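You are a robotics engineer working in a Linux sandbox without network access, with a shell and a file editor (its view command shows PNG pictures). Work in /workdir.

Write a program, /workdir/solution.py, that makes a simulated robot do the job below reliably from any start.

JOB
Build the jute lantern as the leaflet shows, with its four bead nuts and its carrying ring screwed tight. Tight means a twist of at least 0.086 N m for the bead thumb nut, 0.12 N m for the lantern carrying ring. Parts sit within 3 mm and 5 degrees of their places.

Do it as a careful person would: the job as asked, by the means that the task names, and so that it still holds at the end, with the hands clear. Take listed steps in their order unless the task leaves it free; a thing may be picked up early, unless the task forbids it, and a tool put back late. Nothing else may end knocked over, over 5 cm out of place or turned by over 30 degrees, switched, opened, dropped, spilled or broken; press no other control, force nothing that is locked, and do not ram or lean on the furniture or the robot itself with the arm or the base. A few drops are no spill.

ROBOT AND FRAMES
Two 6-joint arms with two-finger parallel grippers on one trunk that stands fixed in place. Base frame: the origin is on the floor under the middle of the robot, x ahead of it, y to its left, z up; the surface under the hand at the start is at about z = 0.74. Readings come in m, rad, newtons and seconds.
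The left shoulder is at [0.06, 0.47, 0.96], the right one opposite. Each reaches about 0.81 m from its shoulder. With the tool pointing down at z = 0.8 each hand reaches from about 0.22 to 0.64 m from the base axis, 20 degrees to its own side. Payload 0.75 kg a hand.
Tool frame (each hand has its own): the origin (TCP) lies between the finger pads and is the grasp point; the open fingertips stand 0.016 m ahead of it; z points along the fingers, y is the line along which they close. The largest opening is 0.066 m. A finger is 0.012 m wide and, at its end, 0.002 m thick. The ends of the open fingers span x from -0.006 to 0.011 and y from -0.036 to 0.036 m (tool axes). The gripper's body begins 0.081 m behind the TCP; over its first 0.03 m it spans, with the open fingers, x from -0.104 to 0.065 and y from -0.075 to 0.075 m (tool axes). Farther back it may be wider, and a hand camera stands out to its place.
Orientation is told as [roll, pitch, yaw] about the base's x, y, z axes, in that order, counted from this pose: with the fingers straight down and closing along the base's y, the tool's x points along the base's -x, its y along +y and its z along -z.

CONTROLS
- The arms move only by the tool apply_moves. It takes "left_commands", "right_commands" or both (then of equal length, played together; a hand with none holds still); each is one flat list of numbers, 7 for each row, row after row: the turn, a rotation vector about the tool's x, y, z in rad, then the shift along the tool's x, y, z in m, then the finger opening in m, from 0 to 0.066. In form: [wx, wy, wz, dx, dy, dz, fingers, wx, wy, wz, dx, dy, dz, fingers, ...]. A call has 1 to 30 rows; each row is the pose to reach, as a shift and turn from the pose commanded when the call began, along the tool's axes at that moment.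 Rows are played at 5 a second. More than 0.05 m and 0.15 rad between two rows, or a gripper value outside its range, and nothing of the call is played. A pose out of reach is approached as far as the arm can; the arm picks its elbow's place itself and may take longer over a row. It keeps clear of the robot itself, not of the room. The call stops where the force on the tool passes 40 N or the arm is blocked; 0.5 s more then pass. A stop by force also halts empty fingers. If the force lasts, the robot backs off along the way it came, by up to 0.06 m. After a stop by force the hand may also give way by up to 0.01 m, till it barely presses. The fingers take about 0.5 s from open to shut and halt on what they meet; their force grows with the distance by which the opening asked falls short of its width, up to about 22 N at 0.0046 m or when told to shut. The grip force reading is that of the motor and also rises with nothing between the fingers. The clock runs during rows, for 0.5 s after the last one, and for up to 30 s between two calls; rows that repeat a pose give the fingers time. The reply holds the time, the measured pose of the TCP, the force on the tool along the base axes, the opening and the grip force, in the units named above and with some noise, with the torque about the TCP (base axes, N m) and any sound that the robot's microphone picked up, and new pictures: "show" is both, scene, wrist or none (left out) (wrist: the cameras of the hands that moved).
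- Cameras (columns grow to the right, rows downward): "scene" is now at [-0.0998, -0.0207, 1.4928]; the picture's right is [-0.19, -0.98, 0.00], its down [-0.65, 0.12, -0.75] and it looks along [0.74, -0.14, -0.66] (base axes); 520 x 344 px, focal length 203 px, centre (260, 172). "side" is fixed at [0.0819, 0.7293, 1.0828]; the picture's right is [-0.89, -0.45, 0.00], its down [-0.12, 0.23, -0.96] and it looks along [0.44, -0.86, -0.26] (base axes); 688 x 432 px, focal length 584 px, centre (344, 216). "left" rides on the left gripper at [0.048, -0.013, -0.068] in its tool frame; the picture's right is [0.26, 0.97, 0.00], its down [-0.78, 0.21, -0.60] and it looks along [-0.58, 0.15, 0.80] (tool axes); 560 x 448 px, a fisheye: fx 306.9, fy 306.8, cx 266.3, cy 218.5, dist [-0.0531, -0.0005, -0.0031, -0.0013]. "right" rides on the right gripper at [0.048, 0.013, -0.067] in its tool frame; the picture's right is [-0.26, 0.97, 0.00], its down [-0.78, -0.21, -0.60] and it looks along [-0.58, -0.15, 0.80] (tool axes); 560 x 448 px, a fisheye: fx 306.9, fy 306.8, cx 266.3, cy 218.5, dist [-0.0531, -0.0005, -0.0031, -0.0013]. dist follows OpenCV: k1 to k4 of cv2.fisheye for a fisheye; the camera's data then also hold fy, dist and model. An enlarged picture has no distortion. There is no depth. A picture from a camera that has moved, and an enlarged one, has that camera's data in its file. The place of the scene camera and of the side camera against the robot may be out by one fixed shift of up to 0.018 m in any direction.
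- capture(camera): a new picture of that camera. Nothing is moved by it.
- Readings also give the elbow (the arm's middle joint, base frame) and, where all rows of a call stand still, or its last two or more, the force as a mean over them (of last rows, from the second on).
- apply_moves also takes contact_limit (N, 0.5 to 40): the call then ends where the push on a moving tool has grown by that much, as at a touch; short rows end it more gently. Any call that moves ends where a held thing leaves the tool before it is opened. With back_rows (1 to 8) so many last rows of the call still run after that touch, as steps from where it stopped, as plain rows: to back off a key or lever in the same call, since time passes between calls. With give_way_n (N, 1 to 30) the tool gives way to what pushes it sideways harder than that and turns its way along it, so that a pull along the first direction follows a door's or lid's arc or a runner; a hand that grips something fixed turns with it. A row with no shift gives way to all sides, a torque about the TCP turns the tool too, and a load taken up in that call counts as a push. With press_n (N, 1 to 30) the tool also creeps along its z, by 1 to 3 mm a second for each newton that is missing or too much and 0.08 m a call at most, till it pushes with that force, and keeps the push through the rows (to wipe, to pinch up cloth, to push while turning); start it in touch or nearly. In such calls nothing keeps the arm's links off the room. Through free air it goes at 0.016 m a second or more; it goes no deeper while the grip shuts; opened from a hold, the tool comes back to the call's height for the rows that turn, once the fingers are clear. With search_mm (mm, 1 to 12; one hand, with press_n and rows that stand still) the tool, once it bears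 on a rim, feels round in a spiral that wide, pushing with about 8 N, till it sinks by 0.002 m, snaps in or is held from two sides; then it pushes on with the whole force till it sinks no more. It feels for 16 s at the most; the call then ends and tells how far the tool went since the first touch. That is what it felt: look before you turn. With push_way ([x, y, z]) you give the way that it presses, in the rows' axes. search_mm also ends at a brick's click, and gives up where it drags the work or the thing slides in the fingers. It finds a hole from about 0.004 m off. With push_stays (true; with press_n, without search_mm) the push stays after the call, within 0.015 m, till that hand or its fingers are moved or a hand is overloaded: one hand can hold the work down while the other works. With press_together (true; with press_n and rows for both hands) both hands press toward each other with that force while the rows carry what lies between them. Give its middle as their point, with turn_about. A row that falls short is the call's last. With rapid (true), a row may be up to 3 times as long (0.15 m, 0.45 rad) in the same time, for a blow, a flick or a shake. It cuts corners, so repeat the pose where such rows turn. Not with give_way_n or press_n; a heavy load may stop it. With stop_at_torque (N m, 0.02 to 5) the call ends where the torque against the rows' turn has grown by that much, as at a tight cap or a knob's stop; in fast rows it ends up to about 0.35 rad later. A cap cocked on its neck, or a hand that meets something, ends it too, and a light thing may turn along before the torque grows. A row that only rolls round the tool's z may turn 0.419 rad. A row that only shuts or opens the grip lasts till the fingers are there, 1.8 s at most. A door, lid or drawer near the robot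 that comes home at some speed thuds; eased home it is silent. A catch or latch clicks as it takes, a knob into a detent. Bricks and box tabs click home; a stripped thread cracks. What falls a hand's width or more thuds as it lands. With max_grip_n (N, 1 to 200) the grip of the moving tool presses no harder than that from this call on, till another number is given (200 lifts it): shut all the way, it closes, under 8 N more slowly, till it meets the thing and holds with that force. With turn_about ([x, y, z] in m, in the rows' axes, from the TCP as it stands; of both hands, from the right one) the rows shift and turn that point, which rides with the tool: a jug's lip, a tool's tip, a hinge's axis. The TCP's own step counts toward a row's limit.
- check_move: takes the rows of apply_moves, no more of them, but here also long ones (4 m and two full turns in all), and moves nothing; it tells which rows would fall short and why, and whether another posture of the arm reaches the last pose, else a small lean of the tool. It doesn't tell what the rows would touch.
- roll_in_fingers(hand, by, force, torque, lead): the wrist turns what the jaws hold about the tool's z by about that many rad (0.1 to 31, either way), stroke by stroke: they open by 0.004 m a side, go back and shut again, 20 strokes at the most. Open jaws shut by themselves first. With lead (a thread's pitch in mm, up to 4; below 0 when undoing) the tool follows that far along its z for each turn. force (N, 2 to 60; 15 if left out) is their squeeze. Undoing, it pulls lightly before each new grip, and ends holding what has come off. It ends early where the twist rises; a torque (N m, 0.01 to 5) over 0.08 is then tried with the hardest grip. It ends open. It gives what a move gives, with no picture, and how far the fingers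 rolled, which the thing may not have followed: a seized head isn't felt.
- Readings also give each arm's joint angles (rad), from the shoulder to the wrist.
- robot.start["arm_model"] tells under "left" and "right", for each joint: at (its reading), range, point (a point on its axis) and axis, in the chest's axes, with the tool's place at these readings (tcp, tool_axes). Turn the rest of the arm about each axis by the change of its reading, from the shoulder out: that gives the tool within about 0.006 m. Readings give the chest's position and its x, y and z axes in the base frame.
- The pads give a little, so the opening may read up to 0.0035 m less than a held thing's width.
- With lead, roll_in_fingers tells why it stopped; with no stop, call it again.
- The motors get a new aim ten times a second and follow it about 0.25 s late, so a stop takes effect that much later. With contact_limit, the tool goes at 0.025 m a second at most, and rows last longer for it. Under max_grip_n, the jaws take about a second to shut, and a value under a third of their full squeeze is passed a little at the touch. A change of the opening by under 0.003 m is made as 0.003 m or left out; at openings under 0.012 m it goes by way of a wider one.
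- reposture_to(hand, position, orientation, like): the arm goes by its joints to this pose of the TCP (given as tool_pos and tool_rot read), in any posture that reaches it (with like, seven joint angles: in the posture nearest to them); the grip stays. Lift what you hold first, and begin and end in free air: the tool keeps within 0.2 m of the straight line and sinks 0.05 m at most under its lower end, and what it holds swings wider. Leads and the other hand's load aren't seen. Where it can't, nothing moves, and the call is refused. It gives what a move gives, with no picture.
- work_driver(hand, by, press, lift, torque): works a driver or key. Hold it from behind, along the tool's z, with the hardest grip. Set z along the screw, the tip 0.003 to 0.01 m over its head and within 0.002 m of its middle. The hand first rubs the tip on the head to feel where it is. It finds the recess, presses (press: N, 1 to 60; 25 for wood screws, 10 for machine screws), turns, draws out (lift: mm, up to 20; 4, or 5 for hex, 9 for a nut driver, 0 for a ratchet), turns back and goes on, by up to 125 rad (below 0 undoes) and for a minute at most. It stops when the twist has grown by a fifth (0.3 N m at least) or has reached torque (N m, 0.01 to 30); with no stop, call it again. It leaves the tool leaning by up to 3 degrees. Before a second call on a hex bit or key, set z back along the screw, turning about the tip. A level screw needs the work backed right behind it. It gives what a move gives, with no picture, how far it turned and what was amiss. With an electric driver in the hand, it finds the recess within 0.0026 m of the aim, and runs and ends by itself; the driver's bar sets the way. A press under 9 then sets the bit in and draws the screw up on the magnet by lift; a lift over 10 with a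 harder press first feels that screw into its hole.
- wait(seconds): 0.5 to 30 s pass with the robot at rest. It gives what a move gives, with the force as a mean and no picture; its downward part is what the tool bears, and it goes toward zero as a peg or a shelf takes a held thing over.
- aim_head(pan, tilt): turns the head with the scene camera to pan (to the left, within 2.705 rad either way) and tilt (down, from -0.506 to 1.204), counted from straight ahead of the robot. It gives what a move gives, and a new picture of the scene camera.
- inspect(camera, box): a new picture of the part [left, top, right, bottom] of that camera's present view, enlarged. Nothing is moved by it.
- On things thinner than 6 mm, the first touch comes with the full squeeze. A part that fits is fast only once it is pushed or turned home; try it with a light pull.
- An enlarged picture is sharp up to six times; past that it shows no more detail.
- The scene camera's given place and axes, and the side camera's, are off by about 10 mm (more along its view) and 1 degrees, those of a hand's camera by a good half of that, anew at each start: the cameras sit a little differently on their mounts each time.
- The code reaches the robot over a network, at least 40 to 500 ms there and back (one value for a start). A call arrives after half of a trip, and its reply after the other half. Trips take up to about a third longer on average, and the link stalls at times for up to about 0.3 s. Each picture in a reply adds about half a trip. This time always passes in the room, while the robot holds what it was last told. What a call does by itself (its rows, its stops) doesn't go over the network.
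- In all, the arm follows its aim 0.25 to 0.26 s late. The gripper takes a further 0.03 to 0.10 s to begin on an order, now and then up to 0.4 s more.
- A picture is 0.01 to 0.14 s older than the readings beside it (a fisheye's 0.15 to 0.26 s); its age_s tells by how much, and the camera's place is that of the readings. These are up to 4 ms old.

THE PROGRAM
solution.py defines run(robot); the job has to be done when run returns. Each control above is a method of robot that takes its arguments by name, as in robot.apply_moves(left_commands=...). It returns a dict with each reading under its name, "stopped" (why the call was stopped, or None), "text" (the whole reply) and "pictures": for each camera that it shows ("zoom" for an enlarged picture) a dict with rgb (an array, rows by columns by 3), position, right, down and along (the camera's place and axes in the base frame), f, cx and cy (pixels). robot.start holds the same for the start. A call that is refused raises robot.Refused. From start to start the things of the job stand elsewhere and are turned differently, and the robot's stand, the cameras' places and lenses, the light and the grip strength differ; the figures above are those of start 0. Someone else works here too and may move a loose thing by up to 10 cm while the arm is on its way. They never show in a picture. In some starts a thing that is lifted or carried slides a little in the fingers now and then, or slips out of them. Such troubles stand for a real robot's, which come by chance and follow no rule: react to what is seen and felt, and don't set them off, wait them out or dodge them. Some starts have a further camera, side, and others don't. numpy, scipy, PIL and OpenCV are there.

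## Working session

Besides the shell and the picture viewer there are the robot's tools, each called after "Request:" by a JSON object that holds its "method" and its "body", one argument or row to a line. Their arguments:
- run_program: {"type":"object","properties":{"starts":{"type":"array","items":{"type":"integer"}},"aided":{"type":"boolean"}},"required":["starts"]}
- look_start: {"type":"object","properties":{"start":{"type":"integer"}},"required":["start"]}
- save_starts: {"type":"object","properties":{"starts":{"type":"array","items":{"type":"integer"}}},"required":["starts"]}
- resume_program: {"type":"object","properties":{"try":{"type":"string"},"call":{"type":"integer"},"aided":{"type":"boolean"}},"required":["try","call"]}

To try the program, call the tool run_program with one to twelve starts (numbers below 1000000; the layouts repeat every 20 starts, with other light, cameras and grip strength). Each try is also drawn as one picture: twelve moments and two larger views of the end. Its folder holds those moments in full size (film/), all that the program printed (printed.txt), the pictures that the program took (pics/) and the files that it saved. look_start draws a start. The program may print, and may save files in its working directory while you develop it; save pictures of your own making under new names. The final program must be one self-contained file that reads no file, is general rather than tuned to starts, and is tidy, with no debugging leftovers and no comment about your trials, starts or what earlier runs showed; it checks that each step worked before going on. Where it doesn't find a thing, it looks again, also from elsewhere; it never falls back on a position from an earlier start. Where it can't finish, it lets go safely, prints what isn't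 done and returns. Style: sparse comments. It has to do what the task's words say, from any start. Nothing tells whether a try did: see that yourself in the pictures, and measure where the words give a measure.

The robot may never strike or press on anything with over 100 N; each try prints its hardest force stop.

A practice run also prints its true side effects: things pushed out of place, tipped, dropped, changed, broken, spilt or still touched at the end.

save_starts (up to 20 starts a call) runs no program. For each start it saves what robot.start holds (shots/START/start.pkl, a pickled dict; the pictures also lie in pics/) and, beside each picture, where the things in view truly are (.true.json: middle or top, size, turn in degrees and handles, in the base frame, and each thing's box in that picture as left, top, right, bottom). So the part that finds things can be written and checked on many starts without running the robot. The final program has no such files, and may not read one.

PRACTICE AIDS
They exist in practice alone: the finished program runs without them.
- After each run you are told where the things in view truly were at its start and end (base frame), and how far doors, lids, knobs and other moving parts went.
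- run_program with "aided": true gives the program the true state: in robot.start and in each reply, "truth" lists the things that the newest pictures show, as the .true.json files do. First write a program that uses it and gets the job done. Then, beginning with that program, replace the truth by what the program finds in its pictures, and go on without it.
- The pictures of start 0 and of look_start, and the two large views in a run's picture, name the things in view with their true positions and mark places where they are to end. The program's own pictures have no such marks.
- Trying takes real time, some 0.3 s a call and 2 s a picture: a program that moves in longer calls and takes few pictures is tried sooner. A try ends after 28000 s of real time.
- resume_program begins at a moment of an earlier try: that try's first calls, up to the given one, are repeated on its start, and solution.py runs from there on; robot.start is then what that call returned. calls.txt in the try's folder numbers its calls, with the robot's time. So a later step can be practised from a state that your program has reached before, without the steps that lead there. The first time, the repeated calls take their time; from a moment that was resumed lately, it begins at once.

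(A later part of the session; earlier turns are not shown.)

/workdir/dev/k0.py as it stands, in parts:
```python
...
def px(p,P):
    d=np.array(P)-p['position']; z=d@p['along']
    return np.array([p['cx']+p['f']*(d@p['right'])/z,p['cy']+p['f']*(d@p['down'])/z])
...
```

View /tmp/a.png

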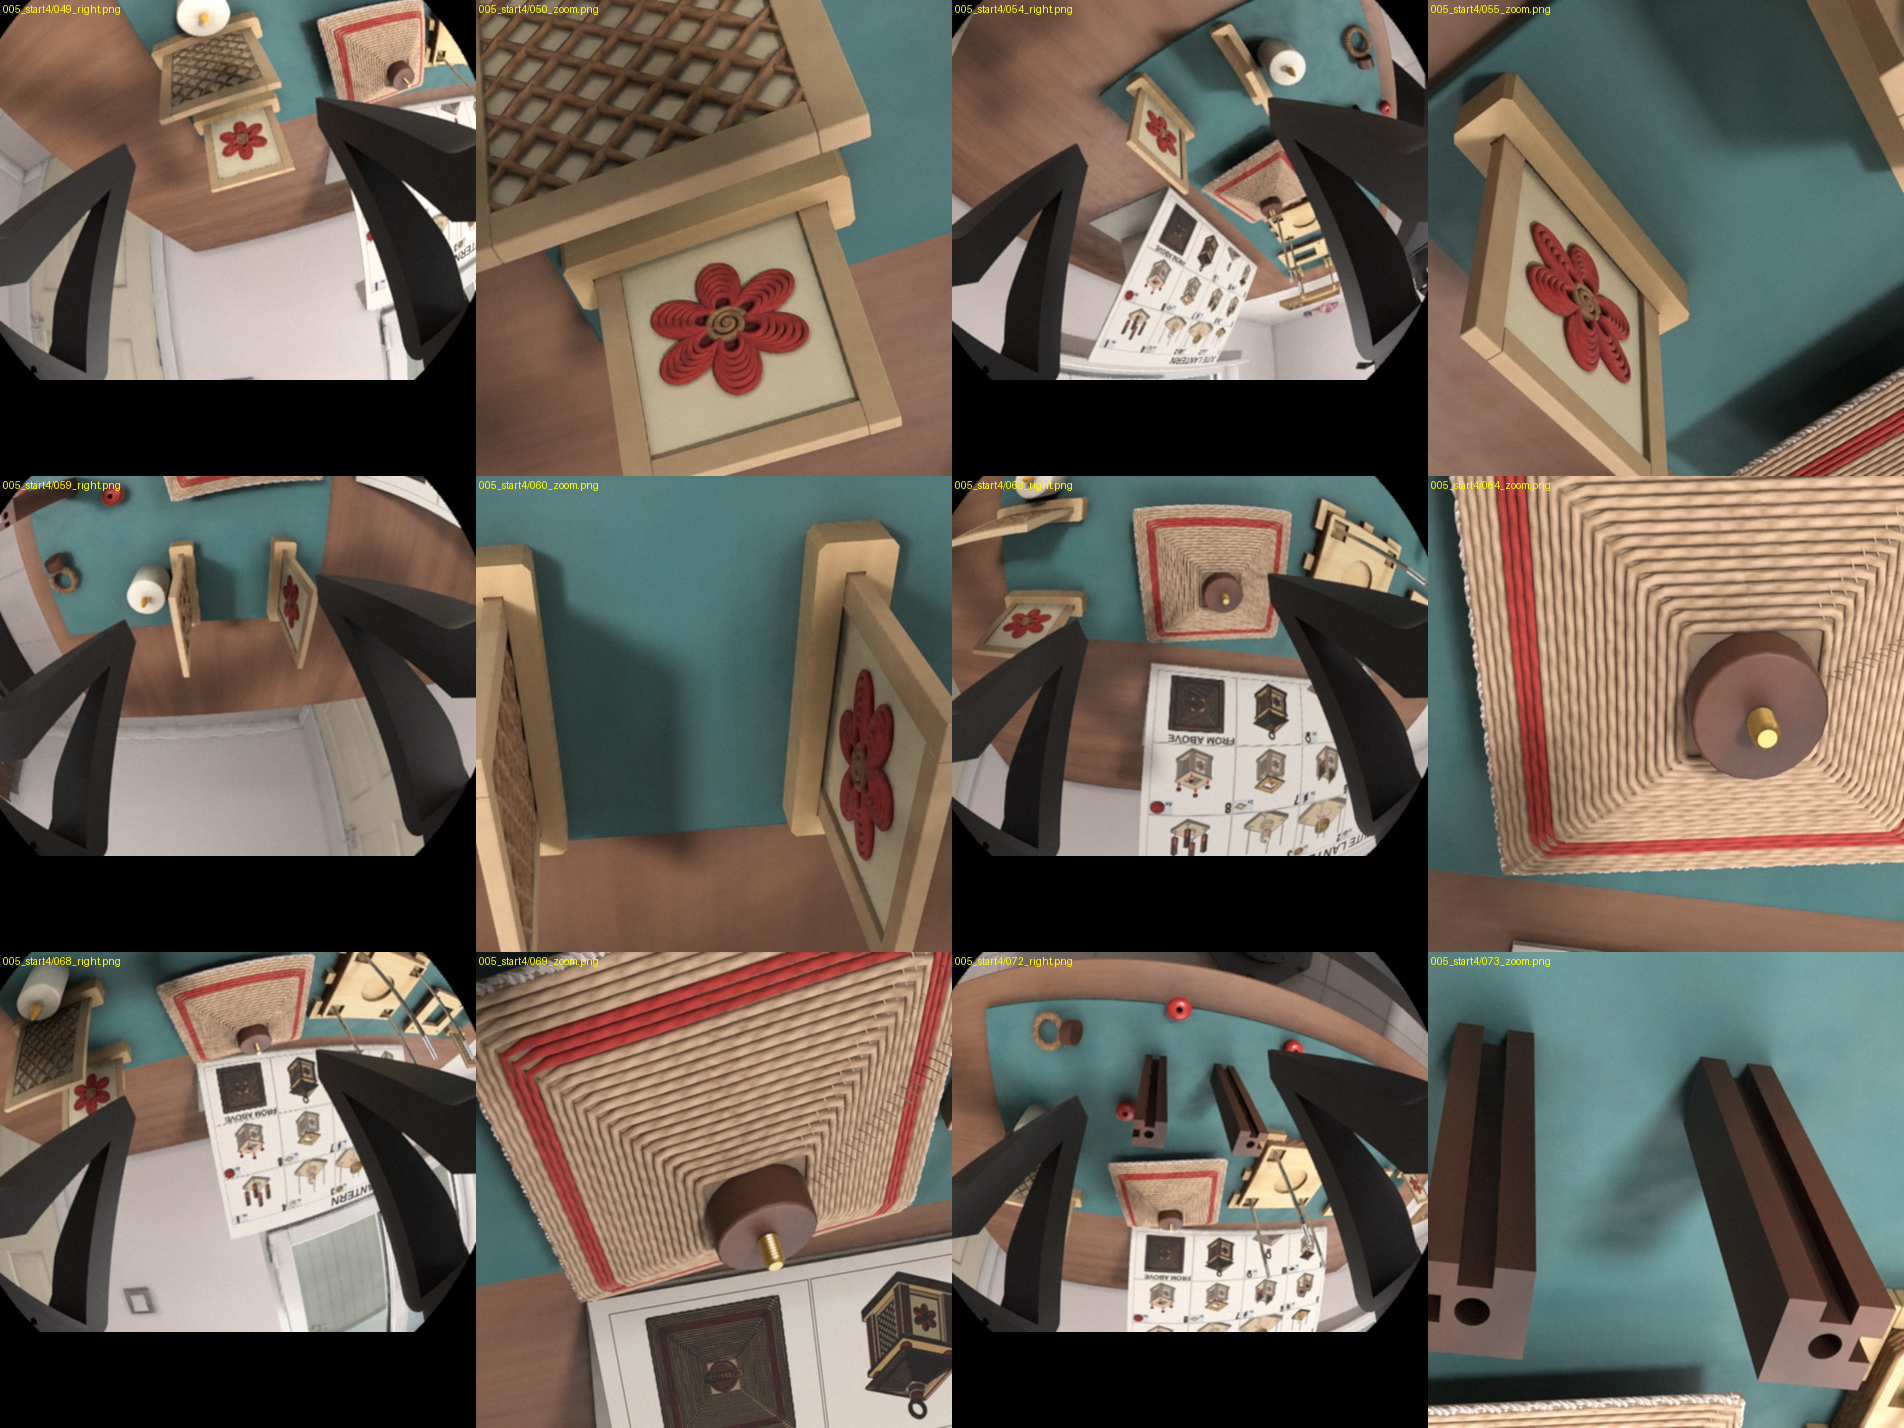

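```bash
cd /workdir; mkdir -p src; cat > src/a_geom.py <<'EOF'
"""Builds the jute lantern: finds the kit, plans tilted grasps, and seats each part under the cameras."""
import itertools

import cv2
import numpy as np
from scipy.spatial import ConvexHull
from scipy.spatial.transform import Rotation

MM = 1e-3
DEG = np.pi / 180
UP = np.array([0.0, 0.0, 1.0])
EYE = np.eye(3)
norm = np.linalg.norm


# ---------------------------------------------------------------- geometry

def vec(*values):
    return np.array(values, float)


def unit(v):
    return v / np.maximum(norm(v, axis=-1, keepdims=True), 1e-12)


def wrap(angle, period=2 * np.pi):
    return (angle + period / 2) % period - period / 2


def axis_turn(angle, i, j):
    angle = np.asarray(angle, float)
    R = np.zeros(angle.shape + (3, 3))
    R[..., 3 - i - j, 3 - i - j] = 1
    R[..., i, i] = R[..., j, j] = np.cos(angle)
    R[..., j, i] = np.sin(angle)
    R[..., i, j] = -R[..., j, i]
    return R


def rot_x(angle):
    return axis_turn(angle, 1, 2)


def rot_y(angle):
    return axis_turn(angle, 2, 0)


def rot_z(angle):
    return axis_turn(angle, 0, 1)


def turn(w):
    return Rotation.from_rotvec(w).as_matrix()


def turn_vector(R):
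    return Rotation.from_matrix(R).as_rotvec()


def shortest_turn(a, b):
    axis = np.cross(a, b)
    if norm(axis) < 1e-9:
        return EYE if a @ b > 0 else turn(np.pi * unit(np.cross(a, [0.3, 0.5, 0.8])))
    return turn(unit(axis) * np.arctan2(norm(axis), a @ b))


def frame(R=EYE, p=(0.0, 0.0, 0.0)):
    R, p = np.asarray(R, float), np.asarray(p, float)
    T = np.zeros(np.broadcast_shapes(R.shape[:-2], p.shape[:-1]) + (4, 4))
    T[..., :3, :3] = R
    T[..., :3, 3] = p
    T[..., 3, 3] = 1
    return T


def at(x, y, z, yaw=0.0):
    return frame(rot_z(yaw), (x, y, z))


def inv(T):
    R = np.swapaxes(T[..., :3, :3], -1, -2)
    return frame(R, -(R @ T[..., :3, 3:])[..., 0])


def carry(T, points):
    return points @ np.swapaxes(T[..., :3, :3], -1, -2) + (T[..., None, :3, 3] if np.ndim(points) > 1 else T[:3, 3])


def shifted(T, step):
    return frame(T[..., :3, :3], T[..., :3, 3] + step)


def nudged(T, twist):
    return frame(turn(twist[:3]) @ T[:3, :3], T[:3, 3] + twist[3:])


def twist_between(A, B):
    return np.r_[turn_vector(B[:3, :3] @ A[:3, :3].T), B[:3, 3] - A[:3, 3]]


def turned_about(T, R, point):
    return frame(R, point - R @ point) @ T


def spread(lean, yaw, side, height):
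    return np.diag(vec(lean * DEG, lean * DEG, yaw * DEG, side * MM, side * MM, height * MM) ** 2)


def lean_of(T):
    return float(np.arccos(np.clip(T[2, 2], -1, 1)))


def yaw_of(T):
    return float(np.arctan2(T[1, 0] - T[0, 1], T[0, 0] + T[1, 1]))


def circle(n, phase=0.0):
    a = (np.arange(n) + phase) * 2 * np.pi / n
    return np.c_[np.cos(a), np.sin(a), np.zeros(n)]

EOF
cat > src/b_shapes.py <<'EOF'

# ---------------------------------------------------------------- shapes (given in mm)

# Log brightness, red-green and yellow-blue of each surface, and how far its hue may stray.
COLOURS = dict(unknown=(0, 0, 0, 9), mat=(-0.45, -0.5, -0.27, 0.22), table=(-0.4, 0.29, 0.29, 0.18),
               wood=(0.1, 0.14, 0.4, 0.2), burnt=(-0.9, 0.2, 0.35, 0.3), walnut=(-0.7, 0.26, 0.18, 0.22),
               hollow=(-1.5, 0.15, 0.12, 0.3), pocket=(-0.3, 0.16, 0.46, 0.22), paper=(0.0, 0.03, 0.2, 0.45),
               jute=(-0.05, 0.16, 0.27, 0.22), red=(-0.6, 0.95, 0.5, 0.4), brass=(-0.3, 0.1, 0.7, 0.5),
               wax=(0.4, 0.02, 0.08, 0.2), steel=(0, 0, 0, 9), robot=(-1.3, 0.0, 0.0, 0.2))
PAINT = {name: i for i, name in enumerate(COLOURS)}
PALETTE = np.array(list(COLOURS.values()), float)


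class Shape:
    """Convex solids, for hiding and for clearance, and the outline samples that pictures are matched to."""

    def __init__(self, step=1.5):
        self.step = step
        self.solids, self.rows, self.bead = [], [], None

    def solid(self, corners, paint, side=None, hard=True):
        corners = np.array(corners, float) * MM
        planes = np.unique(ConvexHull(corners).equations.round(7), axis=0)
        paints = np.where(np.abs(planes[:, 2]) < 0.3, PAINT[side or paint], PAINT[paint])
        middle = (corners.min(0) + corners.max(0)) / 2
        self.solids.append((planes, paints, middle, norm(corners - middle, axis=1).max(), hard, corners))

    def block(self, low, high, paint, side=None, edges=True, hard=True, R=EYE):
        corners = np.array(list(itertools.product(*zip(low, high))), float) @ R.T
        self.solid(corners, paint, side, hard)
        for i, j in itertools.combinations(range(8), 2):
            if edges and i ^ j in (1, 2, 4):
                self.line(corners[i], corners[j])

    def drum(self, radius, low, high, paint, centre=(0, 0), top=None, sides=20, hard=True):
        ring = circle(sides) * (1 + 1 / np.cos(np.pi / sides)) / 2
        self.solid(np.r_[ring * radius + [*centre, low], ring * (top or radius) + [*centre, high]], paint, hard=hard)

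    def samples(self, points, tangents, length, radius, weight):
        for r in ([radius, -radius] if radius else [0]):
            n = len(points)
            self.rows.append(np.c_[points * MM, tangents, np.full((n, 3), [length * MM, r * MM, weight])])

    def line(self, a, b, radius=0.0, weight=1.0, trim=0.8):
        a, b = vec(*a), vec(*b)
        length = norm(b - a)
        n = max(int(length / self.step), 2)
        t = (trim + (np.arange(n)[:, None] + 0.5) / n * (length - 2 * trim)) / length
        self.samples(a + (b - a) * t, np.tile((b - a) / length, (n, 1)), length / n, radius, weight)

    def loop(self, corners, z, **kw):
        for a, b in zip(corners, corners[1:] + corners[:1]):
            self.line((*a, z), (*b, z), **kw)

    def square(self, half, z, centre=(0, 0), **kw):
        self.loop([(centre[0] + i * half, centre[1] + j * half) for i, j in ((1, 1), (-1, 1), (-1, -1), (1, -1))], z, **kw)

    def round(self, radius, centre, tube=0.0, weight=1.0, R=EYE):
        n = max(int(2 * np.pi * radius / self.step), 16)
        ring = circle(n)
        self.samples(ring * radius @ R.T + centre, np.cross(UP, ring) @ R.T, 2 * np.pi * radius / n, tube, weight)

    def finish(self):
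        self.rows = np.concatenate(self.rows) if self.rows else np.zeros((0, 9))
        self.rank = np.arange(len(self.rows)) * 0.618034 % 1
        self.corners = np.concatenate([s[5] for s in self.solids])
        self.middle = (self.corners.min(0) + self.corners.max(0)) / 2
        self.radius = norm(self.corners - self.middle, axis=1).max()
        return self

    def outline(self, eye):
        """Points, tangents, lengths, weights and ranks of the edges as seen from eye (the shape's own axes)."""
        points, tangents, radius = self.rows[:, :3].copy(), self.rows[:, 3:6], self.rows[:, 7:8]
        ray = eye - points
        ray -= tangents * np.sum(ray * tangents, 1, keepdims=True)
        sine = np.minimum(np.abs(radius) / np.maximum(norm(ray, axis=1, keepdims=True), 1e-6), 1)
        points += unit(ray) * sine * np.abs(radius) + np.cross(tangents, unit(ray)) * np.sqrt(1 - sine ** 2) * radius
        out = [points, tangents, self.rows[:, 6], self.rows[:, 8], self.rank]
        if self.bead:
            view = unit(eye)
            ring = circle(48) @ shortest_turn(UP, view).T
            sine = min(9 * MM / norm(eye), 1)
            extra = [self.bead(ring * np.sqrt(1 - sine ** 2) + view * sine) * MM, np.cross(view, ring),
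                     np.full(48, 1.3 * MM), np.ones(48), np.arange(48) * 0.618034 % 1]
            out = [np.concatenate(pair) for pair in zip(out, extra)]
        return out


CORNERS = [(1, 1), (-1, 1), (-1, -1), (1, -1)]
DIM = dict(rod=46.0, rod_r=2.0, rod_top=137.0, thread=120.0, base=62.0, deck=18.0, pocket=10.4, recess=25.5,
           cr_out=71.5, cr_in=63.0, cr_h=10.0, cr_l=38.0, cr_m=7.5, mat_x0=-195.0, mat_x1=125.0, mat_y=385.0, mat_t=6.0,
           st_x0=-25.0, st_x1=75.0, st_y=335.0, st_l=50.0, st_w=9.0, st_h=18.0,
           post=10.0, post_h=106.0, groove=3.0, groove_in=5.5, bore=2.8,
           pan_w=39.5, pan_t=2.5, pan_h=98.0, pan_f=8.0, plate=62.0, plate_t=8.0, window=32.0, hole=3.0,
           roof=65.0, eave=17.0, eave_lo=14.0, peak=15.0, peak_z=53.0, band0=53.0, band1=48.0, knob=15.0, knob_z=67.0,
           stud=3.0, stud_z=77.0, plug=31.0,
           sock=25.0, sock_in=20.0, sock_h=18.0, sock_floor=4.0, wax=19.0, wax_h=42.0,
           bead=10.2, bead_h=7.5, bead_hole=2.4, ring=15.0, ring_t=4.0, ring_z=30.0, hub=11.0, hub_h=13.0)


def make_bench(d):
    s = Shape(step=4)
    s.block((-230, -600, -40), (330, 600, -d['mat_t']), 'table', edges=False)
    s.block((d['mat_x0'], -d['mat_y'], -d['mat_t']), (d['mat_x1'], d['mat_y'], 0), 'mat', edges=False)
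    outline = [(d['mat_x0'], -d['mat_y']), (d['mat_x1'], -d['mat_y']), (d['mat_x1'], d['mat_y']), (d['mat_x0'], d['mat_y'])]
    s.loop(outline, 0, weight=0.7)
    s.loop(outline, -d['mat_t'], weight=0.7)
    s.step = 2
    for x in (d['st_x0'], d['st_x1']):
        for y in (-d['st_y'], d['st_y']):
            s.block((x - d['st_w'], y - d['st_l'], 0), (x + d['st_w'], y + d['st_l'], d['st_h']), 'wood', edges=False)
            for z in (0, d['st_h']):
                s.loop([(x + i * d['st_w'], y + j * d['st_l']) for i, j in CORNERS], z, trim=3)
    return s.finish()


def make_base(d):
    s = Shape()
    half, deck, out, inner = d['base'], d['deck'], d['cr_out'], d['cr_in']
    s.block((-half, -half, 0), (half, half, deck), 'wood', 'burnt', edges=False)
    s.square(half, deck, trim=5)
    s.square(half, 0, trim=5, weight=0.5)
    s.drum(d['recess'], deck - 1, deck + 0.02, 'pocket', hard=False)
    s.round(d['recess'], (0, 0, deck))
    for k, (i, j) in enumerate(CORNERS):
        x, y, w, R = i * d['rod'], j * d['rod'], d['pocket'], rot_z(k * np.pi / 2)
        s.block((x - w, y - w, deck - 1), (x + w, y + w, deck + 0.02), 'pocket', edges=False, hard=False)
        s.square(w, deck, (x, y))
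        s.block((inner, -d['cr_m'], 0), (out, d['cr_m'], d['cr_h']), 'wood', R=R)
        s.block((inner, d['cr_l'], 0), (out, out, d['cr_h']), 'wood', R=R)
        s.block((inner, -out, 0), (out, -d['cr_l'], d['cr_h']), 'wood', R=R)
    return s.finish()


def make_rod(d):
    s = Shape()
    s.drum(d['rod_r'], d['deck'], d['rod_top'], 'steel', sides=10)
    s.line((0, 0, d['deck']), (0, 0, d['thread']), d['rod_r'], weight=0.5)
    s.line((0, 0, d['thread']), (0, 0, d['rod_top']), d['rod_r'])
    return s.finish()


def make_post(d):
    """Grooves face its +x and +y."""
    s = Shape()
    w, h, g, deep = d['post'], d['post_h'], d['groove'], d['groove_in']
    s.block((-w, -w, 0), (w, w, h), 'walnut', edges=False)
    s.block((deep, -g, -0.02), (w + 0.02, g, h + 0.02), 'hollow', edges=False, hard=False)
    s.block((-g, deep, -0.02), (g, w + 0.02, h + 0.02), 'hollow', edges=False, hard=False)
    s.drum(d['bore'], -0.02, h + 0.02, 'hollow', sides=12, hard=False)
    section = [(-w, -w), (w, -w), (w, -g), (deep, -g), (deep, g), (w, g), (w, w), (g, w), (g, deep), (-g, deep), (-g, w), (-w, w)]
    for z in (0, h):
        s.loop(section, z, weight=1.5, trim=0.5)
        s.round(d['bore'], (0, 0, z))
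    for x, y in section:
        if max(abs(x), abs(y)) == w:
            s.line((x, y, 0), (x, y, h), weight=1.0 if abs(x) == abs(y) else 0.5)
    return s.finish()


def make_panel(d):
    """Stands on its origin and faces along x."""
    s = Shape()
    t, w, h, f = d['pan_t'], d['pan_w'], d['pan_h'], d['pan_f']
    s.block((-t, -w, 0), (t, w, h), 'wood')
    s.block((-t - 0.02, f - w, f), (t + 0.02, w - f, h - f), 'paper', edges=False, hard=False)
    for x in (-t, t):
        field = [(x, f - w, f), (x, w - f, f), (x, w - f, h - f), (x, f - w, h - f)]
        for a, b in zip(field, field[1:] + field[:1]):
            s.line(a, b, weight=0.4)
    return s.finish()


def make_plate(d):
    s = Shape()
    w, t, gap = d['plate'], d['plate_t'], d['window']
    for k, (i, j) in enumerate(CORNERS):
        s.block((gap, -w, 0), (w, w, t), 'wood', 'burnt', edges=False, R=rot_z(k * np.pi / 2))
        s.drum(d['hole'], -0.02, t + 0.02, 'hollow', (i * d['rod'], j * d['rod']), sides=12, hard=False)
        for z in (0, t):
            s.round(d['hole'], (i * d['rod'], j * d['rod'], z))
    for z in (0, t):
        s.square(w, z, trim=5)
        s.square(gap, z)
    return s.finish()


def make_roof(d):
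    s = Shape()

    def level(half):
        z = d['eave'] + (d['peak_z'] - d['eave']) * (d['roof'] - half) / (d['roof'] - d['peak'])
        return [(i * half, j * half, z) for i, j in CORNERS]

    s.solid(level(d['roof']) + level(d['peak']) + [(x, y, d['eave_lo']) for x, y, _ in level(d['roof'])], 'jute')
    s.solid([(x, y, z + 0.05) for x, y, z in level(d['band0']) + level(d['band1'])], 'red', hard=False)
    s.block((-d['plug'], -d['plug'], 0), (d['plug'], d['plug'], d['eave_lo']), 'unknown', edges=False)
    s.square(d['roof'], d['eave'], trim=3)
    s.square(d['roof'], d['eave_lo'], trim=3, weight=0.6)
    for half in (d['band0'], d['band1']):
        s.square(half, level(half)[0][2], trim=3, weight=0.6)
    s.drum(d['knob'], d['peak_z'], d['knob_z'], 'walnut')
    s.line((0, 0, d['peak_z']), (0, 0, d['knob_z']), d['knob'], weight=1.5)
    s.round(d['knob'], (0, 0, d['knob_z']), weight=1.5)
    s.round(d['knob'], (0, 0, d['peak_z']))
    s.drum(d['stud'], d['knob_z'], d['stud_z'], 'brass', sides=12)
    s.line((0, 0, d['knob_z']), (0, 0, d['stud_z']), d['stud'], weight=1.5)
    return s.finish()


def make_socket(d):
    s = Shape()
    s.drum(d['sock'], 0, d['sock_h'], 'brass', sides=28)
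    s.line((0, 0, 0), (0, 0, d['sock_h']), d['sock'])
    for radius, z in ((d['sock'], 0), (d['sock'], d['sock_h']), (d['sock_in'], d['sock_h'])):
        s.round(radius, (0, 0, z))
    return s.finish()


def make_candle(d):
    s = Shape()
    s.drum(d['wax'], 0, d['wax_h'], 'wax', sides=24)
    s.drum(3.5, d['wax_h'], 57, 'brass', top=1.5, sides=8)
    s.line((0, 0, 0), (0, 0, d['wax_h']), d['wax'])
    for z in (0, d['wax_h']):
        s.round(d['wax'], (0, 0, z))
    return s.finish()


def make_nut(d):
    """Its origin is its middle."""
    s = Shape(step=1)
    axes = vec(d['bead'], d['bead'], d['bead_h'])
    s.bead = lambda way: axes * unit(way * axes)
    s.solid(s.bead(np.concatenate([circle(12, k / 2) * np.cos(a) + UP * np.sin(a)
                                   for k, a in enumerate(np.linspace(-1.45, 1.45, 7))])), 'red')
    s.drum(d['bead_hole'], -d['bead_h'], d['bead_h'], 'hollow', sides=10, hard=False)
    for z in (-d['bead_h'], d['bead_h']):
        s.round(d['bead_hole'], (0, 0, z), weight=1.5)
    return s.finish()


def make_ring(d):
    """Stands on its hub; the loop lies in its x-z plane."""
    s = Shape()
    s.drum(d['hub'], 0, d['hub_h'], 'walnut')
    s.line((0, 0, 0), (0, 0, d['hub_h']), d['hub'], weight=1.5)
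    for z in (0, d['hub_h']):
        s.round(d['hub'], (0, 0, z), weight=1.5)
    R, centre = rot_x(np.pi / 2), vec(0, 0, d['ring_z'])
    s.round(d['ring'], centre, d['ring_t'], weight=0.7, R=R)
    spokes, section = circle(12) @ R.T, circle(6) * d['ring_t'] * 1.08
    rims = [centre + np.outer(d['ring'] + section[:, 0], spoke) + np.outer(section[:, 1], R[:, 2]) for spoke in spokes]
    for k in range(12):
        s.solid(np.r_[rims[k - 1], rims[k]], 'jute')
    return s.finish()

EOF
cat > src/c_vision.py <<'EOF'

# ---------------------------------------------------------------- matching shapes to pictures

class Body:
    """A thing or a camera: its pose in the kit's frame and how unsure that is."""

    def __init__(self, name, T, shape=None, cov=None):
        self.name, self.T, self.shape, self.cov = name, T, shape, cov

    @property
    def p(self):
        return self.T[:3, 3]


def given_pose(picture):
    u, _, v = np.linalg.svd(np.c_[picture['right'], picture['down'], picture['along']])
    return frame(u @ v, picture['position'])


class Lens:
    def __init__(self, picture):
        self.f = vec(picture['f'], picture.get('fy', picture['f']))
        self.centre = vec(picture['cx'], picture['cy']) - 0.5
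        self.dist = np.array(picture['dist'], float) if picture.get('model') == 'fisheye' else None
        self.size = vec(*picture['rgb'].shape[1::-1])

    def bend(self, angle):
        return angle * (1 + sum(k * angle ** (2 * i + 2) for i, k in enumerate(self.dist)))

    def project(self, local):
        if self.dist is None:
            return local[:, :2] / np.maximum(local[:, 2:], 1e-4) * self.f + self.centre
        angle = np.minimum(np.arctan2(norm(local[:, :2], axis=1), local[:, 2]), 1.45)
        return unit(local[:, :2]) * self.bend(angle)[:, None] * self.f + self.centre

    def rays(self, pixels):
        flat = (pixels - self.centre) / self.f
        if self.dist is None:
            return unit(np.c_[flat, np.ones(len(flat))])
        angles = np.linspace(0, 1.45, 600)
        angle = np.interp(norm(flat, axis=1), self.bend(angles), angles)[:, None]
        return np.c_[unit(flat) * np.sin(angle), np.cos(angle)]

    def shows(self, pixels, margin=3):
        inside = np.all((pixels > margin) & (pixels < self.size - 1 - margin), axis=1)
        return inside if self.dist is None else inside & (norm((pixels - self.centre) / self.f, axis=1) < 0.96)


def tones(rgb):
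    r, g, b = np.moveaxis(np.log((rgb.astype(np.float32) + 10) / 180), -1, 0)
    return np.stack([(r + g + b) / 3, r - g, (r + g) / 2 - b], -1)


class View:
    def __init__(self, picture, camera):
        self.camera, self.lens, self.rgb = camera, Lens(picture), picture['rgb']
        self.levels = {}

    def level(self, k):
        if k not in self.levels:
            self.levels[k] = tones(cv2.GaussianBlur(self.rgb.astype(np.float32), (0, 0), 0.6 * k))
        return self.levels[k]

    def project(self, points):
        return self.lens.project(carry(inv(self.camera.T), np.atleast_2d(points)))

    def rays(self, pixels):
        return self.lens.rays(np.atleast_2d(pixels)) @ self.camera.T[:3, :3].T

    def on_level(self, pixels, z):
        rays = self.rays(pixels)
        return self.camera.p + rays * ((z - self.camera.p[2]) / np.minimum(rays[:, 2], -1e-3))[:, None]


def cast(eye, rays, things):
    """For each ray: distance, index of the thing hit, paint and upward part of the normal."""
    n = len(rays)
    depth, owner, paint, rise = np.full(n, np.inf), np.full(n, -1), np.zeros(n, int), np.zeros(n)

    def near(origin, ways, middle, radius):
        gap = middle - origin
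        rest = gap @ gap - radius ** 2
        return np.flatnonzero(ways @ gap > np.sqrt(rest)) if rest > 0 else np.arange(len(ways))

    for k, thing in enumerate(things):
        shape, R = thing.shape, thing.T[:3, :3]
        some = near(eye, rays, R @ shape.middle + thing.p, shape.radius)
        if not len(some):
            continue
        origin, ways = (eye - thing.p) @ R, rays[some] @ R
        for planes, paints, middle, radius, _, _ in shape.solids:
            few = near(origin, ways, middle, radius)
            if not len(few):
                continue
            slope = ways[few] @ planes[:, :3].T
            t = -(planes[:, :3] @ origin + planes[:, 3]) / np.where(slope == 0, 1e-12, slope)
            entering = np.where(slope < 0, t, -np.inf)
            face, enter = entering.argmax(1), entering.max(1)
            hit = (enter > 0) & (enter < np.where(slope >= 0, t, np.inf).min(1)) & (enter < depth[some[few]])
            i, face = some[few[hit]], face[hit]
            depth[i], owner[i], paint[i], rise[i] = enter[hit], k, paints[face], planes[face, :3] @ R[2]
    return depth, owner, paint, rise


def visible_edges(view, things, wanted, spacing):
    """Outline samples of the wanted things that this view shows, with the surfaces on their two sides."""
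    eye, parts = view.camera.p, []
    for k, thing in enumerate(things):
        if thing in wanted:
            points, tangents, *rest = thing.shape.outline(carry(inv(thing.T), eye))
            parts.append([carry(thing.T, points), tangents @ thing.T[:3, :3].T, *rest, np.full(len(points), k)])
    X, tangent, length, weight, rank, owner = (np.concatenate(p) for p in zip(*parts))
    index = np.concatenate([np.arange(len(p[0])) for p in parts])
    uv = view.project(X)
    along = (view.project(X + tangent * 1e-5) - uv) / 1e-5
    distance = norm(X - eye, axis=1)
    keep = np.flatnonzero(view.lens.shows(uv) & (rank * spacing < norm(along, axis=1) * length)
                          & ((X - eye) @ view.camera.T[:3, 2] > 0.2 * distance))
    X, uv, weight, owner, index, distance = X[keep], uv[keep], weight[keep], owner[keep], index[keep], distance[keep]
    normal = unit(along[keep]) @ vec([0, 1], [-1, 0])
    grain = distance / view.lens.f[0]
    aside = normal * np.maximum(0.8, 0.45 * MM / grain)[:, None]
    depth, hit, paint, rise = (a.reshape(2, -1) for a in cast(eye, view.rays(np.r_[uv - aside, uv + aside]), things))
    slack = 3.5 * MM + 4 * grain
    own = hit == owner
    seen = np.any(own & (np.abs(depth - distance) < 2 * slack), 0) & np.all(depth > distance - np.where(own, 2, 1) * slack, 0)
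    seen &= np.any(depth > distance - 0.3 * MM - grain, 0) | ((depth[0] + depth[1]) / 2 > distance - slack / 3)
    flat = np.all(own, 0) & (paint[0] == paint[1]) & (np.abs(rise[0] - rise[1]) < 0.02) & (rise[0] > 0.7)
    seen &= ~flat | (np.abs(depth[0] - depth[1]) > slack)
    X, uv, normal = X[seen], uv[seen], normal[seen]
    pull = np.stack([np.sum((view.project(X + EYE[i] * 1e-5) - uv) * normal, 1) for i in range(3)], 1) / 1e-5
    return dict(X=X, uv=uv, normal=normal, pull=pull, weight=weight[seen], owner=owner[seen], index=index[seen],
                paint=paint[:, seen], rise=rise[:, seen])


def hue_match(seen, paint):
    expected = PALETTE[paint][:, None]
    bleach = np.clip((seen[..., 0] - 0.05) / 0.3, 0, 1) + 0.6 * np.clip((-1.2 - seen[..., 0]) / 0.7, 0, 1)
    hue = expected[..., 1:3]
    share = np.sum(seen[..., 1:] * hue, -1) / np.maximum(np.sum(hue * hue, -1), 1e-6)
    miss = seen[..., 1:] - hue * np.clip(share, 0.85 * (1 - bleach), 1.3)[..., None]
    return np.exp(-0.5 * np.sum(miss * miss, -1) / expected[..., 3] ** 2)


def edge_candidates(view, edges, scale, reach, count=3):
    """The likeliest places of each edge along its normal (pixels), and their strengths."""
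    steps = np.arange(-reach - 3, reach + 4) * scale
    normal = edges['normal']
    profile = 0
    for side in (-1.5, 0, 1.5):
        middle = edges['uv'] + normal[:, ::-1] * [side * scale, -side * scale]
        grid = (middle[:, None] + normal[:, None] * steps[:, None]).astype(np.float32)
        profile = profile + cv2.remap(view.level(scale), grid, None, cv2.INTER_LINEAR, borderMode=cv2.BORDER_REPLICATE) / 3
    change = profile[:, 4:-2] - profile[:, 2:-4]
    size = norm(change * [1, 1.3, 1], axis=-1)
    paint = edges['paint']
    shade = PALETTE[paint, 0] + 0.35 * edges['rise']
    known = np.all(PALETTE[paint, 3] < 1, 0)
    contrast = np.where(known, shade[1] - shade[0], 0)[:, None]
    doubt = np.where(change[..., 0] * contrast < 0, np.clip(np.abs(contrast) / 0.3 - 0.9, 0, 1), 0)
    hue = np.where(known[:, None], PALETTE[paint[1], 1:3] - PALETTE[paint[0], 1:3], 0)
    hue_step = np.sum(change[..., 1:] * unit(hue)[:, None], -1)
    by_hue = norm(hue, axis=1)[:, None] > 0.55
    size = np.where(by_hue, 1.3 * np.maximum(hue_step, 0) + 0.2 * size, size)
    trust = (0.04 + hue_match(profile[:, :-6], paint[0]) * hue_match(profile[:, 6:], paint[1])) * (1 - 0.85 * doubt * ~by_hue)
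    before, centre, after = size[:, :-2], size[:, 1:-1], size[:, 2:]
    strength = np.where((centre > before) & (centre >= after), centre ** 2 / (centre ** 2 + 0.006) * trust[:, 1:-1], 0)
    strength *= 0.4 + 0.6 * centre / np.maximum(centre.max(1, keepdims=True), 1e-6)
    place = steps[4:-4] + scale * np.clip(0.5 * (after - before) / np.maximum(2 * centre - before - after, 1e-6), -0.5, 0.5)
    best = np.argsort(-strength, 1)[:, :count]
    return np.take_along_axis(place, best, 1), np.take_along_axis(strength, best, 1)


def settle(J, place, strength, weight, width, mean, root, starts):
    """Annealed soft matching in units of the prior, from several starts; returns the best step and its information."""
    A = (J @ root / width[:, None]).astype(np.float32)
    place = ((place - (J @ mean)[:, None]) / width[:, None]).astype(np.float32)
    strength, weight, size = strength.astype(np.float32), weight.astype(np.float32), A.shape[1]
    z, loose = starts
    z = z.astype(np.float32)
    pairs = (A[:, :, None] * A[:, None, :]).reshape(len(A), -1)
    for n, sigma in enumerate(np.r_[np.geomspace(max(loose, 1.0), 1.0, 7), 1.0, 1.0].astype(np.float32)):
        miss = place - (z @ A.T)[:, :, None]
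        fitness = strength * np.exp(np.maximum(-0.5 * (miss / sigma) ** 2, -30))
        total = fitness.sum(2) + 0.12
        score = np.log(total / 0.12) @ weight * 0.25 - 0.5 * np.sum(z * z, 1)
        if n in (4, 8):
            order = np.argsort(-score)[:6 if n == 4 else 1]
            z, miss, fitness, total = z[order], miss[order], fitness[order], total[order]
        share = weight / total * 0.25 / sigma ** 2
        H = ((fitness.sum(2) * share) @ pairs).reshape(-1, size, size).astype(float) + np.eye(size)
        z = z + np.linalg.solve(H, (((fitness * miss).sum(2) * share) @ A - z)[..., None])[..., 0].astype(np.float32)
    return z[0].astype(float), H[0], 1 - 0.12 / total[0]


def fit(views, things, free, wanted=None, starts=24, rounds=4, spacing=7.0):
    """Moves the free bodies so that the outlines of the wanted things fall on the pictures' edges.

    Returns, for each wanted thing, the share of its visible outline that was found and the number of its samples.
    """
    wanted = things if wanted is None else wanted
    prior = [body.T for body in free]
    size = 6 * len(free)
    root = np.zeros((size, size))
    for k, body in enumerate(free):
        values, axes = np.linalg.eigh(body.cov)
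        root[6 * k:6 * k + 6, 6 * k:6 * k + 6] = axes * np.sqrt(np.maximum(values, 1e-14))
    doubt, random, result = root, np.random.default_rng(0), {thing: (0.0, 0) for thing in wanted}
    for n in range(rounds):
        rows = []
        for view in views:
            edges = visible_edges(view, things, wanted, spacing * (1.5 if n == 0 and rounds > 2 else 1))
            if not len(edges['X']):
                continue
            J = np.zeros((len(edges['X']), size))
            for k, body in enumerate(free):
                sign = -np.ones(len(J)) if body is view.camera else (edges['owner'] == things.index(body) if body in things else 0)
                J[:, 6 * k:6 * k + 6] = np.c_[np.cross(edges['X'] - body.p, edges['pull']), edges['pull']] * np.reshape(sign, (-1, 1))
            unsure = np.percentile(norm(J @ doubt, axis=1), 75)
            scale = int(np.clip(round(unsure / 6), 1, 6))
            place, strength = edge_candidates(view, edges, scale, int(np.clip(2.8 * unsure / scale + 5, 6, 26)), 3 if unsure < 3 else 5)
            grain = norm(edges['pull'], axis=1) * MM
            width = np.hypot(0.8 * scale, 0.2 * grain)
            rows.append((J, place, strength, edges['weight'], width, edges['owner'], np.full(len(J), unsure) / width))
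            edges.update(place=place, strength=strength)
            view.edges = edges
        if not rows:
            return result
        J, place, strength, weight, width, owner, loose = (np.concatenate(part) for part in zip(*rows))
        mean = np.concatenate([twist_between(body.T, T) for body, T in zip(free, prior)])
        loose = float(np.percentile(loose, 75))
        count = starts if n == 0 else max(starts // 4, 1) if loose > 2 else 1
        trial = random.normal(size=(count, size)) * 1.2
        trial[0] = 0
        z, H, found = settle(J, place, strength, weight, width, mean, root,
                             (np.linalg.solve(root, doubt @ trial.T - mean[:, None]).T, loose * (0.5 if count > 1 else 1)))
        step = mean + root @ z
        for k, body in enumerate(free):
            body.T = nudged(body.T, step[6 * k:6 * k + 6])
        values, axes = np.linalg.eigh(H)
        doubt = root @ axes * np.minimum(np.maximum(4 / np.sqrt(values), 0.3 ** (n + 1)), 1)
        result = {thing: (float(found[mine].mean()), int(mine.sum())) if mine.any() else (0.0, 0)
                  for thing in wanted for mine in [owner == things.index(thing)]}
        for view in views:
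            view.step = step
        if loose < 2 and np.percentile(np.abs(J @ step) / width, 90) < 0.7:
            break
    cov = root @ np.linalg.solve(H, root.T)
    for k, body in enumerate(free):
        body.cov = cov[6 * k:6 * k + 6, 6 * k:6 * k + 6]
    return result

EOF
cat > dev/lib.py <<'EOF'
import glob,os,pickle,sys,time,json
os.environ['OPENBLAS_NUM_THREADS']='1'
for _f in sorted(glob.glob('/workdir/src/*.py')): exec(compile(open(_f).read(),_f,'exec'))
np.set_printoptions(precision=2,suppress=True,linewidth=200)
def overlay(view,things,wanted=None,scale=1.0,spacing=4):
    e=visible_edges(view,things,wanted or things,spacing)
    im=cv2.resize(view.rgb,None,fx=scale,fy=scale,interpolation=cv2.INTER_CUBIC).copy()
    for u in (e['uv']+.5)*scale-.5: cv2.circle(im,tuple(np.round(u*16).astype(int)),12,(255,0,255),-1,cv2.LINE_AA,4)
    return im
def sheet(ims,out,cols=3,labels=None):
    h=max(m.shape[0] for m in ims);w=max(m.shape[1] for m in ims)
    W=np.zeros((h*((len(ims)+cols-1)//cols),w*cols,3),np.uint8)
    for i,m in enumerate(ims):
        m=np.ascontiguousarray(m).copy()
        if labels: cv2.putText(m,str(labels[i]),(4,16),0,.55,(255,255,0),1,cv2.LINE_AA)
        W[h*(i//cols):h*(i//cols)+m.shape[0],w*(i%cols):w*(i%cols)+m.shape[1]]=m
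    cv2.imwrite(out,W[...,::-1])
PL=[(0.54,0.145),(0.59,0.145),(0.59,0.145),(0.54,-0.005),(0.49,0.095),(0.54,0.045),(0.54,0.095),(0.54,-0.005),(0.59,0.095),(0.54,0.045),(0.49,-0.005),(0.49,-0.005),(0.54,0.145),(0.54,0.045),(0.54,0.095),(0.54,0.145),(0.59,0.045),(0.49,0.195),(0.49,0.045),(0.54,0.045)]
def trueB(n): return np.array([PL[n%20][0]-.03,PL[n%20][1]-.19,.749])
def truth(n):
    seen={}
    for f in glob.glob(f'/workdir/shots/{n%20}/pics/*.true.json'):
        for t in json.load(open(f))['things']: seen[(t['name'],tuple(t['centre']))]=t
    return [seen[k] for k in sorted(seen)]
EOF
cat > dev/geo1.py <<'EOF'
exec(open('/workdir/dev/lib.py').read())
def shapes(d): return {k:globals()['make_'+k](d) for k in 'bench base rod post panel plate roof socket candle nut ring'.split()}
def world(n,S,d):
    B=trueB(n); W=[Body('bench',at(0,0,0),S['bench']),Body('base',at(0,0,0),S['base'])]
    W+=[Body('rod',at(i*d['rod']*MM,j*d['rod']*MM,0),S['rod']) for i,j in CORNERS]
    for t in truth(n):
        c=np.array(t['centre'])-B; y=t['yaw']*DEG; nm=t['name']
        if t['tilt']: continue
        if 'post' in nm: W.append(Body('post',at(c[0],c[1],0,y),S['post'],spread(.01,1,.3,.01)))
        if 'panel' in nm: W.append(Body('panel',at(c[0],c[1],.002),S['panel'],spread(1,.5,.5,1)))
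        if 'plate' in nm: W.append(Body('plate',at(c[0],c[1],.008),S['plate'],spread(.01,.5,.3,.5)))
        if 'roof' in nm: W.append(Body('roof',at(c[0],c[1],0,y),S['roof'],spread(.01,1,1,.01)))
        if 'socket' in nm: W.append(Body('socket',at(c[0],c[1],0),S['socket'],spread(.01,.01,1,.01)))
        if 'candle' == nm[-6:]: W.append(Body('candle',at(c[0],c[1],0),S['candle'],spread(.01,.01,1,.01)))
        if 'nut' in nm: W.append(Body('nut',at(c[0],c[1],.0075),S['nut'],spread(.01,.01,1,.3)))
    return W
def load(run,n):
    L=pickle.load(open(f'/workdir/runs/{run}/log.pkl','rb')); B=trueB(n); out=[]
    for tag,d in L:
        for c,p in d['pics'].items():
            if c!='zoom':
                cam=Body(c,shifted(given_pose(p),-B),cov=spread(2.5,2.5,12,12) if c!='scene' else spread(1,1,15,15))
                cam.given=cam.T.copy(); cam.read=d; out.append((cam,[]))
            out[-1][1].append(View(p,out[-1][0]))
    return out
if __name__=='__main__':
    S=shapes(DIM); res={}
    for run,n in (('005_start17',17),('005_start4',4)):
        W=world(n,S,DIM); ims=[]; lab=[]; G=load(run,n)
        for cam,views in G:
            t=time.time(); r=fit(views[:1],W,[cam],starts=48,rounds=5); cam.cov=cam.cov*9+spread(.1,.1,.5,.5); r=fit(views,W,[cam],starts=8)
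            tw=twist_between(cam.given,cam.T); q=sum(a*b for a,b in r.values())/sum(b for a,b in r.values())
            print(cam.name,tw[:3]/DEG,tw[3:]/MM,round(q,2),round(time.time()-t,2))
            ims.append(overlay(views[0],W,scale=.85)); lab.append(len(lab))
        sheet(ims[:16],f'/tmp/g{n}.png',4,lab); res[n]=[c.T for c,v in G]
    pickle.dump(res,open('/tmp/cams.pkl','wb'))
EOF
python3 dev/geo1.py
```

```text
Traceback (most recent call last):
  File "/workdir/dev/geo1.py", line 31, in <module>
    t=time.time(); r=fit(views[:1],W,[cam],starts=48,rounds=5); cam.cov=cam.cov*9+spread(.1,.1,.5,.5); r=fit(views,W,[cam],starts=8)
                                                                                                         ~~~^^^^^^^^^^^^^^^^^^^^^^^^
  File "/workdir/src/c_vision.py", line 229, in fit
    J, place, strength, weight, width, owner, loose = (np.concatenate(part) for part in zip(*rows))
    ^^^^^^^^^^^^^^^^^^^^^^^^^^^^^^^^^^^^^^^^^^^^^^^
  File "/workdir/src/c_vision.py", line 229, in <genexpr>
    J, place, strength, weight, width, owner, loose = (np.concatenate(part) for part in zip(*rows))
                                                       ~~~~~~~~~~~~~~^^^^^^
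ValueError: all the input array dimensions except for the concatenation axis must match exactly, but along dimension 1, the array at index 0 has size 3 and the array at index 1 has size 5
```

```bash
cd /workdir; sed -i 's/6, 26)), 3 if unsure < 3 else 5)/6, 26)))/; s/def edge_candidates(view, edges, scale, reach, count=3)/def edge_candidates(view, edges, scale, reach, count=4)/' src/c_vision.py; python3 dev/geo1.py
```

```text
scene [-0.66  0.39 -0.75] [-0.98 -2.8  13.04] 0.58 0.71
right [ 2.02 -0.34  2.08] [-13.14  -1.72   2.35] 0.38 0.38
right [ 1.74 -0.04  2.82] [-8.84  2.77  0.98] 0.5 0.43
right [ 1.64 -0.49  2.05] [ 1.51 -7.05  1.1 ] 0.57 0.34
right [0.65 0.17 2.28] [-4.86 -2.07  1.26] 0.55 0.42
right [ 0.38 -1.93  0.77] [ 4.83 -9.09 -2.15] 0.58 0.32
right [0.21 2.3  2.71] [-5.37  3.38  4.05] 0.53 0.49
right [2.54 0.16 1.76] [-8.94 -1.6   3.92] 0.45 0.33
right [ 1.11 -1.57  2.1 ] [-9.22  3.6  -5.76] 0.45 0.28
right [ 0.94 -2.77  1.68] [-9.17 -7.74 -3.25] 0.39 0.35
right [ 3.88 -1.9   4.48] [-12.11   3.66   7.54] 0.42 0.27
right [ 2.33 -0.52  0.33] [-10.61   0.77  -2.39] 0.31 0.36
right [0.82 0.37 2.08] [-8.98  1.75 -3.76] 0.37 0.34
right [ 2.64 -0.69  1.73] [-13.55  -1.4    2.82] 0.37 0.39
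right [ 1.55 -0.16  1.91] [-1.26 -7.92  1.08] 0.49 0.38
left [-0.59  0.91  1.37] [-5.16  0.14 -2.98] 0.36 0.38
left [-1.21  1.15  1.65] [ 4.59 -0.56 -3.54] 0.55 0.43
left [-0.92  1.81  1.17] [ 4.32  1.7  -4.57] 0.56 0.32
left [-1.03  1.24  1.95] [ 0.91 -2.28 -4.73] 0.4 0.37
left [-1.04  1.94  0.24] [ 7.89 -1.33 -2.15] 0.54 0.29
left [-1.34  0.68  2.12] [ 5.54 -2.04 -5.17] 0.53 0.34
left [-0.95  0.88  1.3 ] [-0.12  3.98 -4.08] 0.47 0.36
left [-1.3   0.52  1.82] [-0.31 -2.25 -4.89] 0.56 0.29
left [-1.06  0.91  1.65] [-2.28  0.59 -4.82] 0.44 0.36
left [-2.62  0.39  1.67] [ 2.68  4.43 -1.  ] 0.5 0.25
left [-1.02  0.61  1.69] [-4.96 -0.57 -3.96] 0.56 0.31
left [-1.28  0.64  2.24] [ 2.23 -2.45 -5.24] 0.61 0.3
left [-0.82  0.29  2.24] [-5.53 -1.95 -4.62] 0.45 0.35
left [-0.6   1.3   2.02] [-1.18  4.27 -4.94] 0.6 0.36
scene [-0.08  0.21  0.01] [  5.71 -10.53  12.48] 0.54 0.7
right [ 5.25 -1.38 -2.71] [ 8.49 -3.08 -9.21] 0.43 0.27
right [ 4.08  0.   -2.97] [10.51  6.99 -0.16] 0.51 0.34
right [ 2.77 -1.27 -5.02] [ 2.3  15.53 -0.39] 0.57 0.33
right [ 4.53  0.5  -2.93] [ 8.07 13.21  9.46] 0.55 0.42
right [ 0.92  0.22 -5.33] [6.75 7.82 4.67] 0.56 0.32
right [ 4.28  3.06 -1.85] [7.77 5.6  8.11] 0.51 0.45
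right [ 2.88 -2.57 -3.32] [ -1.76  10.11 -11.66] 0.42 0.3
right [ 3.2  -4.09 -3.3 ] [10.93  2.93 -6.  ] 0.49 0.29
right [ 0.93 -3.61 -4.95] [-3.16  9.34 -5.52] 0.39 0.38
right [ 5.05 -0.71 -3.06] [  3.79 -15.39   2.72] 0.51 0.27
right [ 2.67 -4.17 -5.14] [-0.45  7.97 -9.6 ] 0.32 0.42
right [ 5.07 -0.52 -3.23] [6.24 9.11 5.08] 0.35 0.33
right [ 3.09 -2.66 -4.43] [ 1.75 11.23 -8.48] 0.41 0.42
right [ 3.73 -2.38 -4.77] [-11.16  10.46  -7.55] 0.48 0.39
left [-0.11 -1.04  1.43] [ 0.21 -2.67 -3.39] 0.37 0.36
left [-1.11 -1.29  1.49] [ 5.41 -4.95 -2.08] 0.44 0.38
left [0.75 0.31 0.86] [ 2.94 -7.46 -3.75] 0.53 0.36
left [-1.15 -0.08 -0.2 ] [ 1.46 -7.21 -1.07] 0.4 0.39
left [ 1.34  1.08 -1.08] [ 3.18 -8.88 -0.2 ] 0.47 0.36
left [-1.66 -1.07  0.34] [ 8.38 -6.16  1.5 ] 0.54 0.39
left [ 0.55 -1.09  1.68] [-2.19 -5.62 -7.71] 0.34 0.36
left [-0.25 -0.97  0.03] [ 4.03 -5.77 -2.31] 0.58 0.28
left [1.48 0.71 0.73] [-1.4  -7.14 -3.16] 0.42 0.39
left [-0.16 -1.76  0.66] [ 2.94  3.79 -2.52] 0.5 0.31
left [ 0.29 -1.09  1.14] [-1.64 -5.81 -5.76] 0.55 0.33
left [-1.   -0.66 -0.28] [ 3.16 -9.7  -0.8 ] 0.58 0.38
left [-0.18 -1.14  0.74] [ 0.14 -6.24 -5.98] 0.51 0.4
left [ 1.17 -0.34  0.95] [-4.08 -4.82 -3.41] 0.57 0.38/workdir/src/c_vision.py:129: RuntimeWarning: invalid value encountered in subtract
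  seen &= ~flat | (np.abs(depth[0] - depth[1]) > slack)
```

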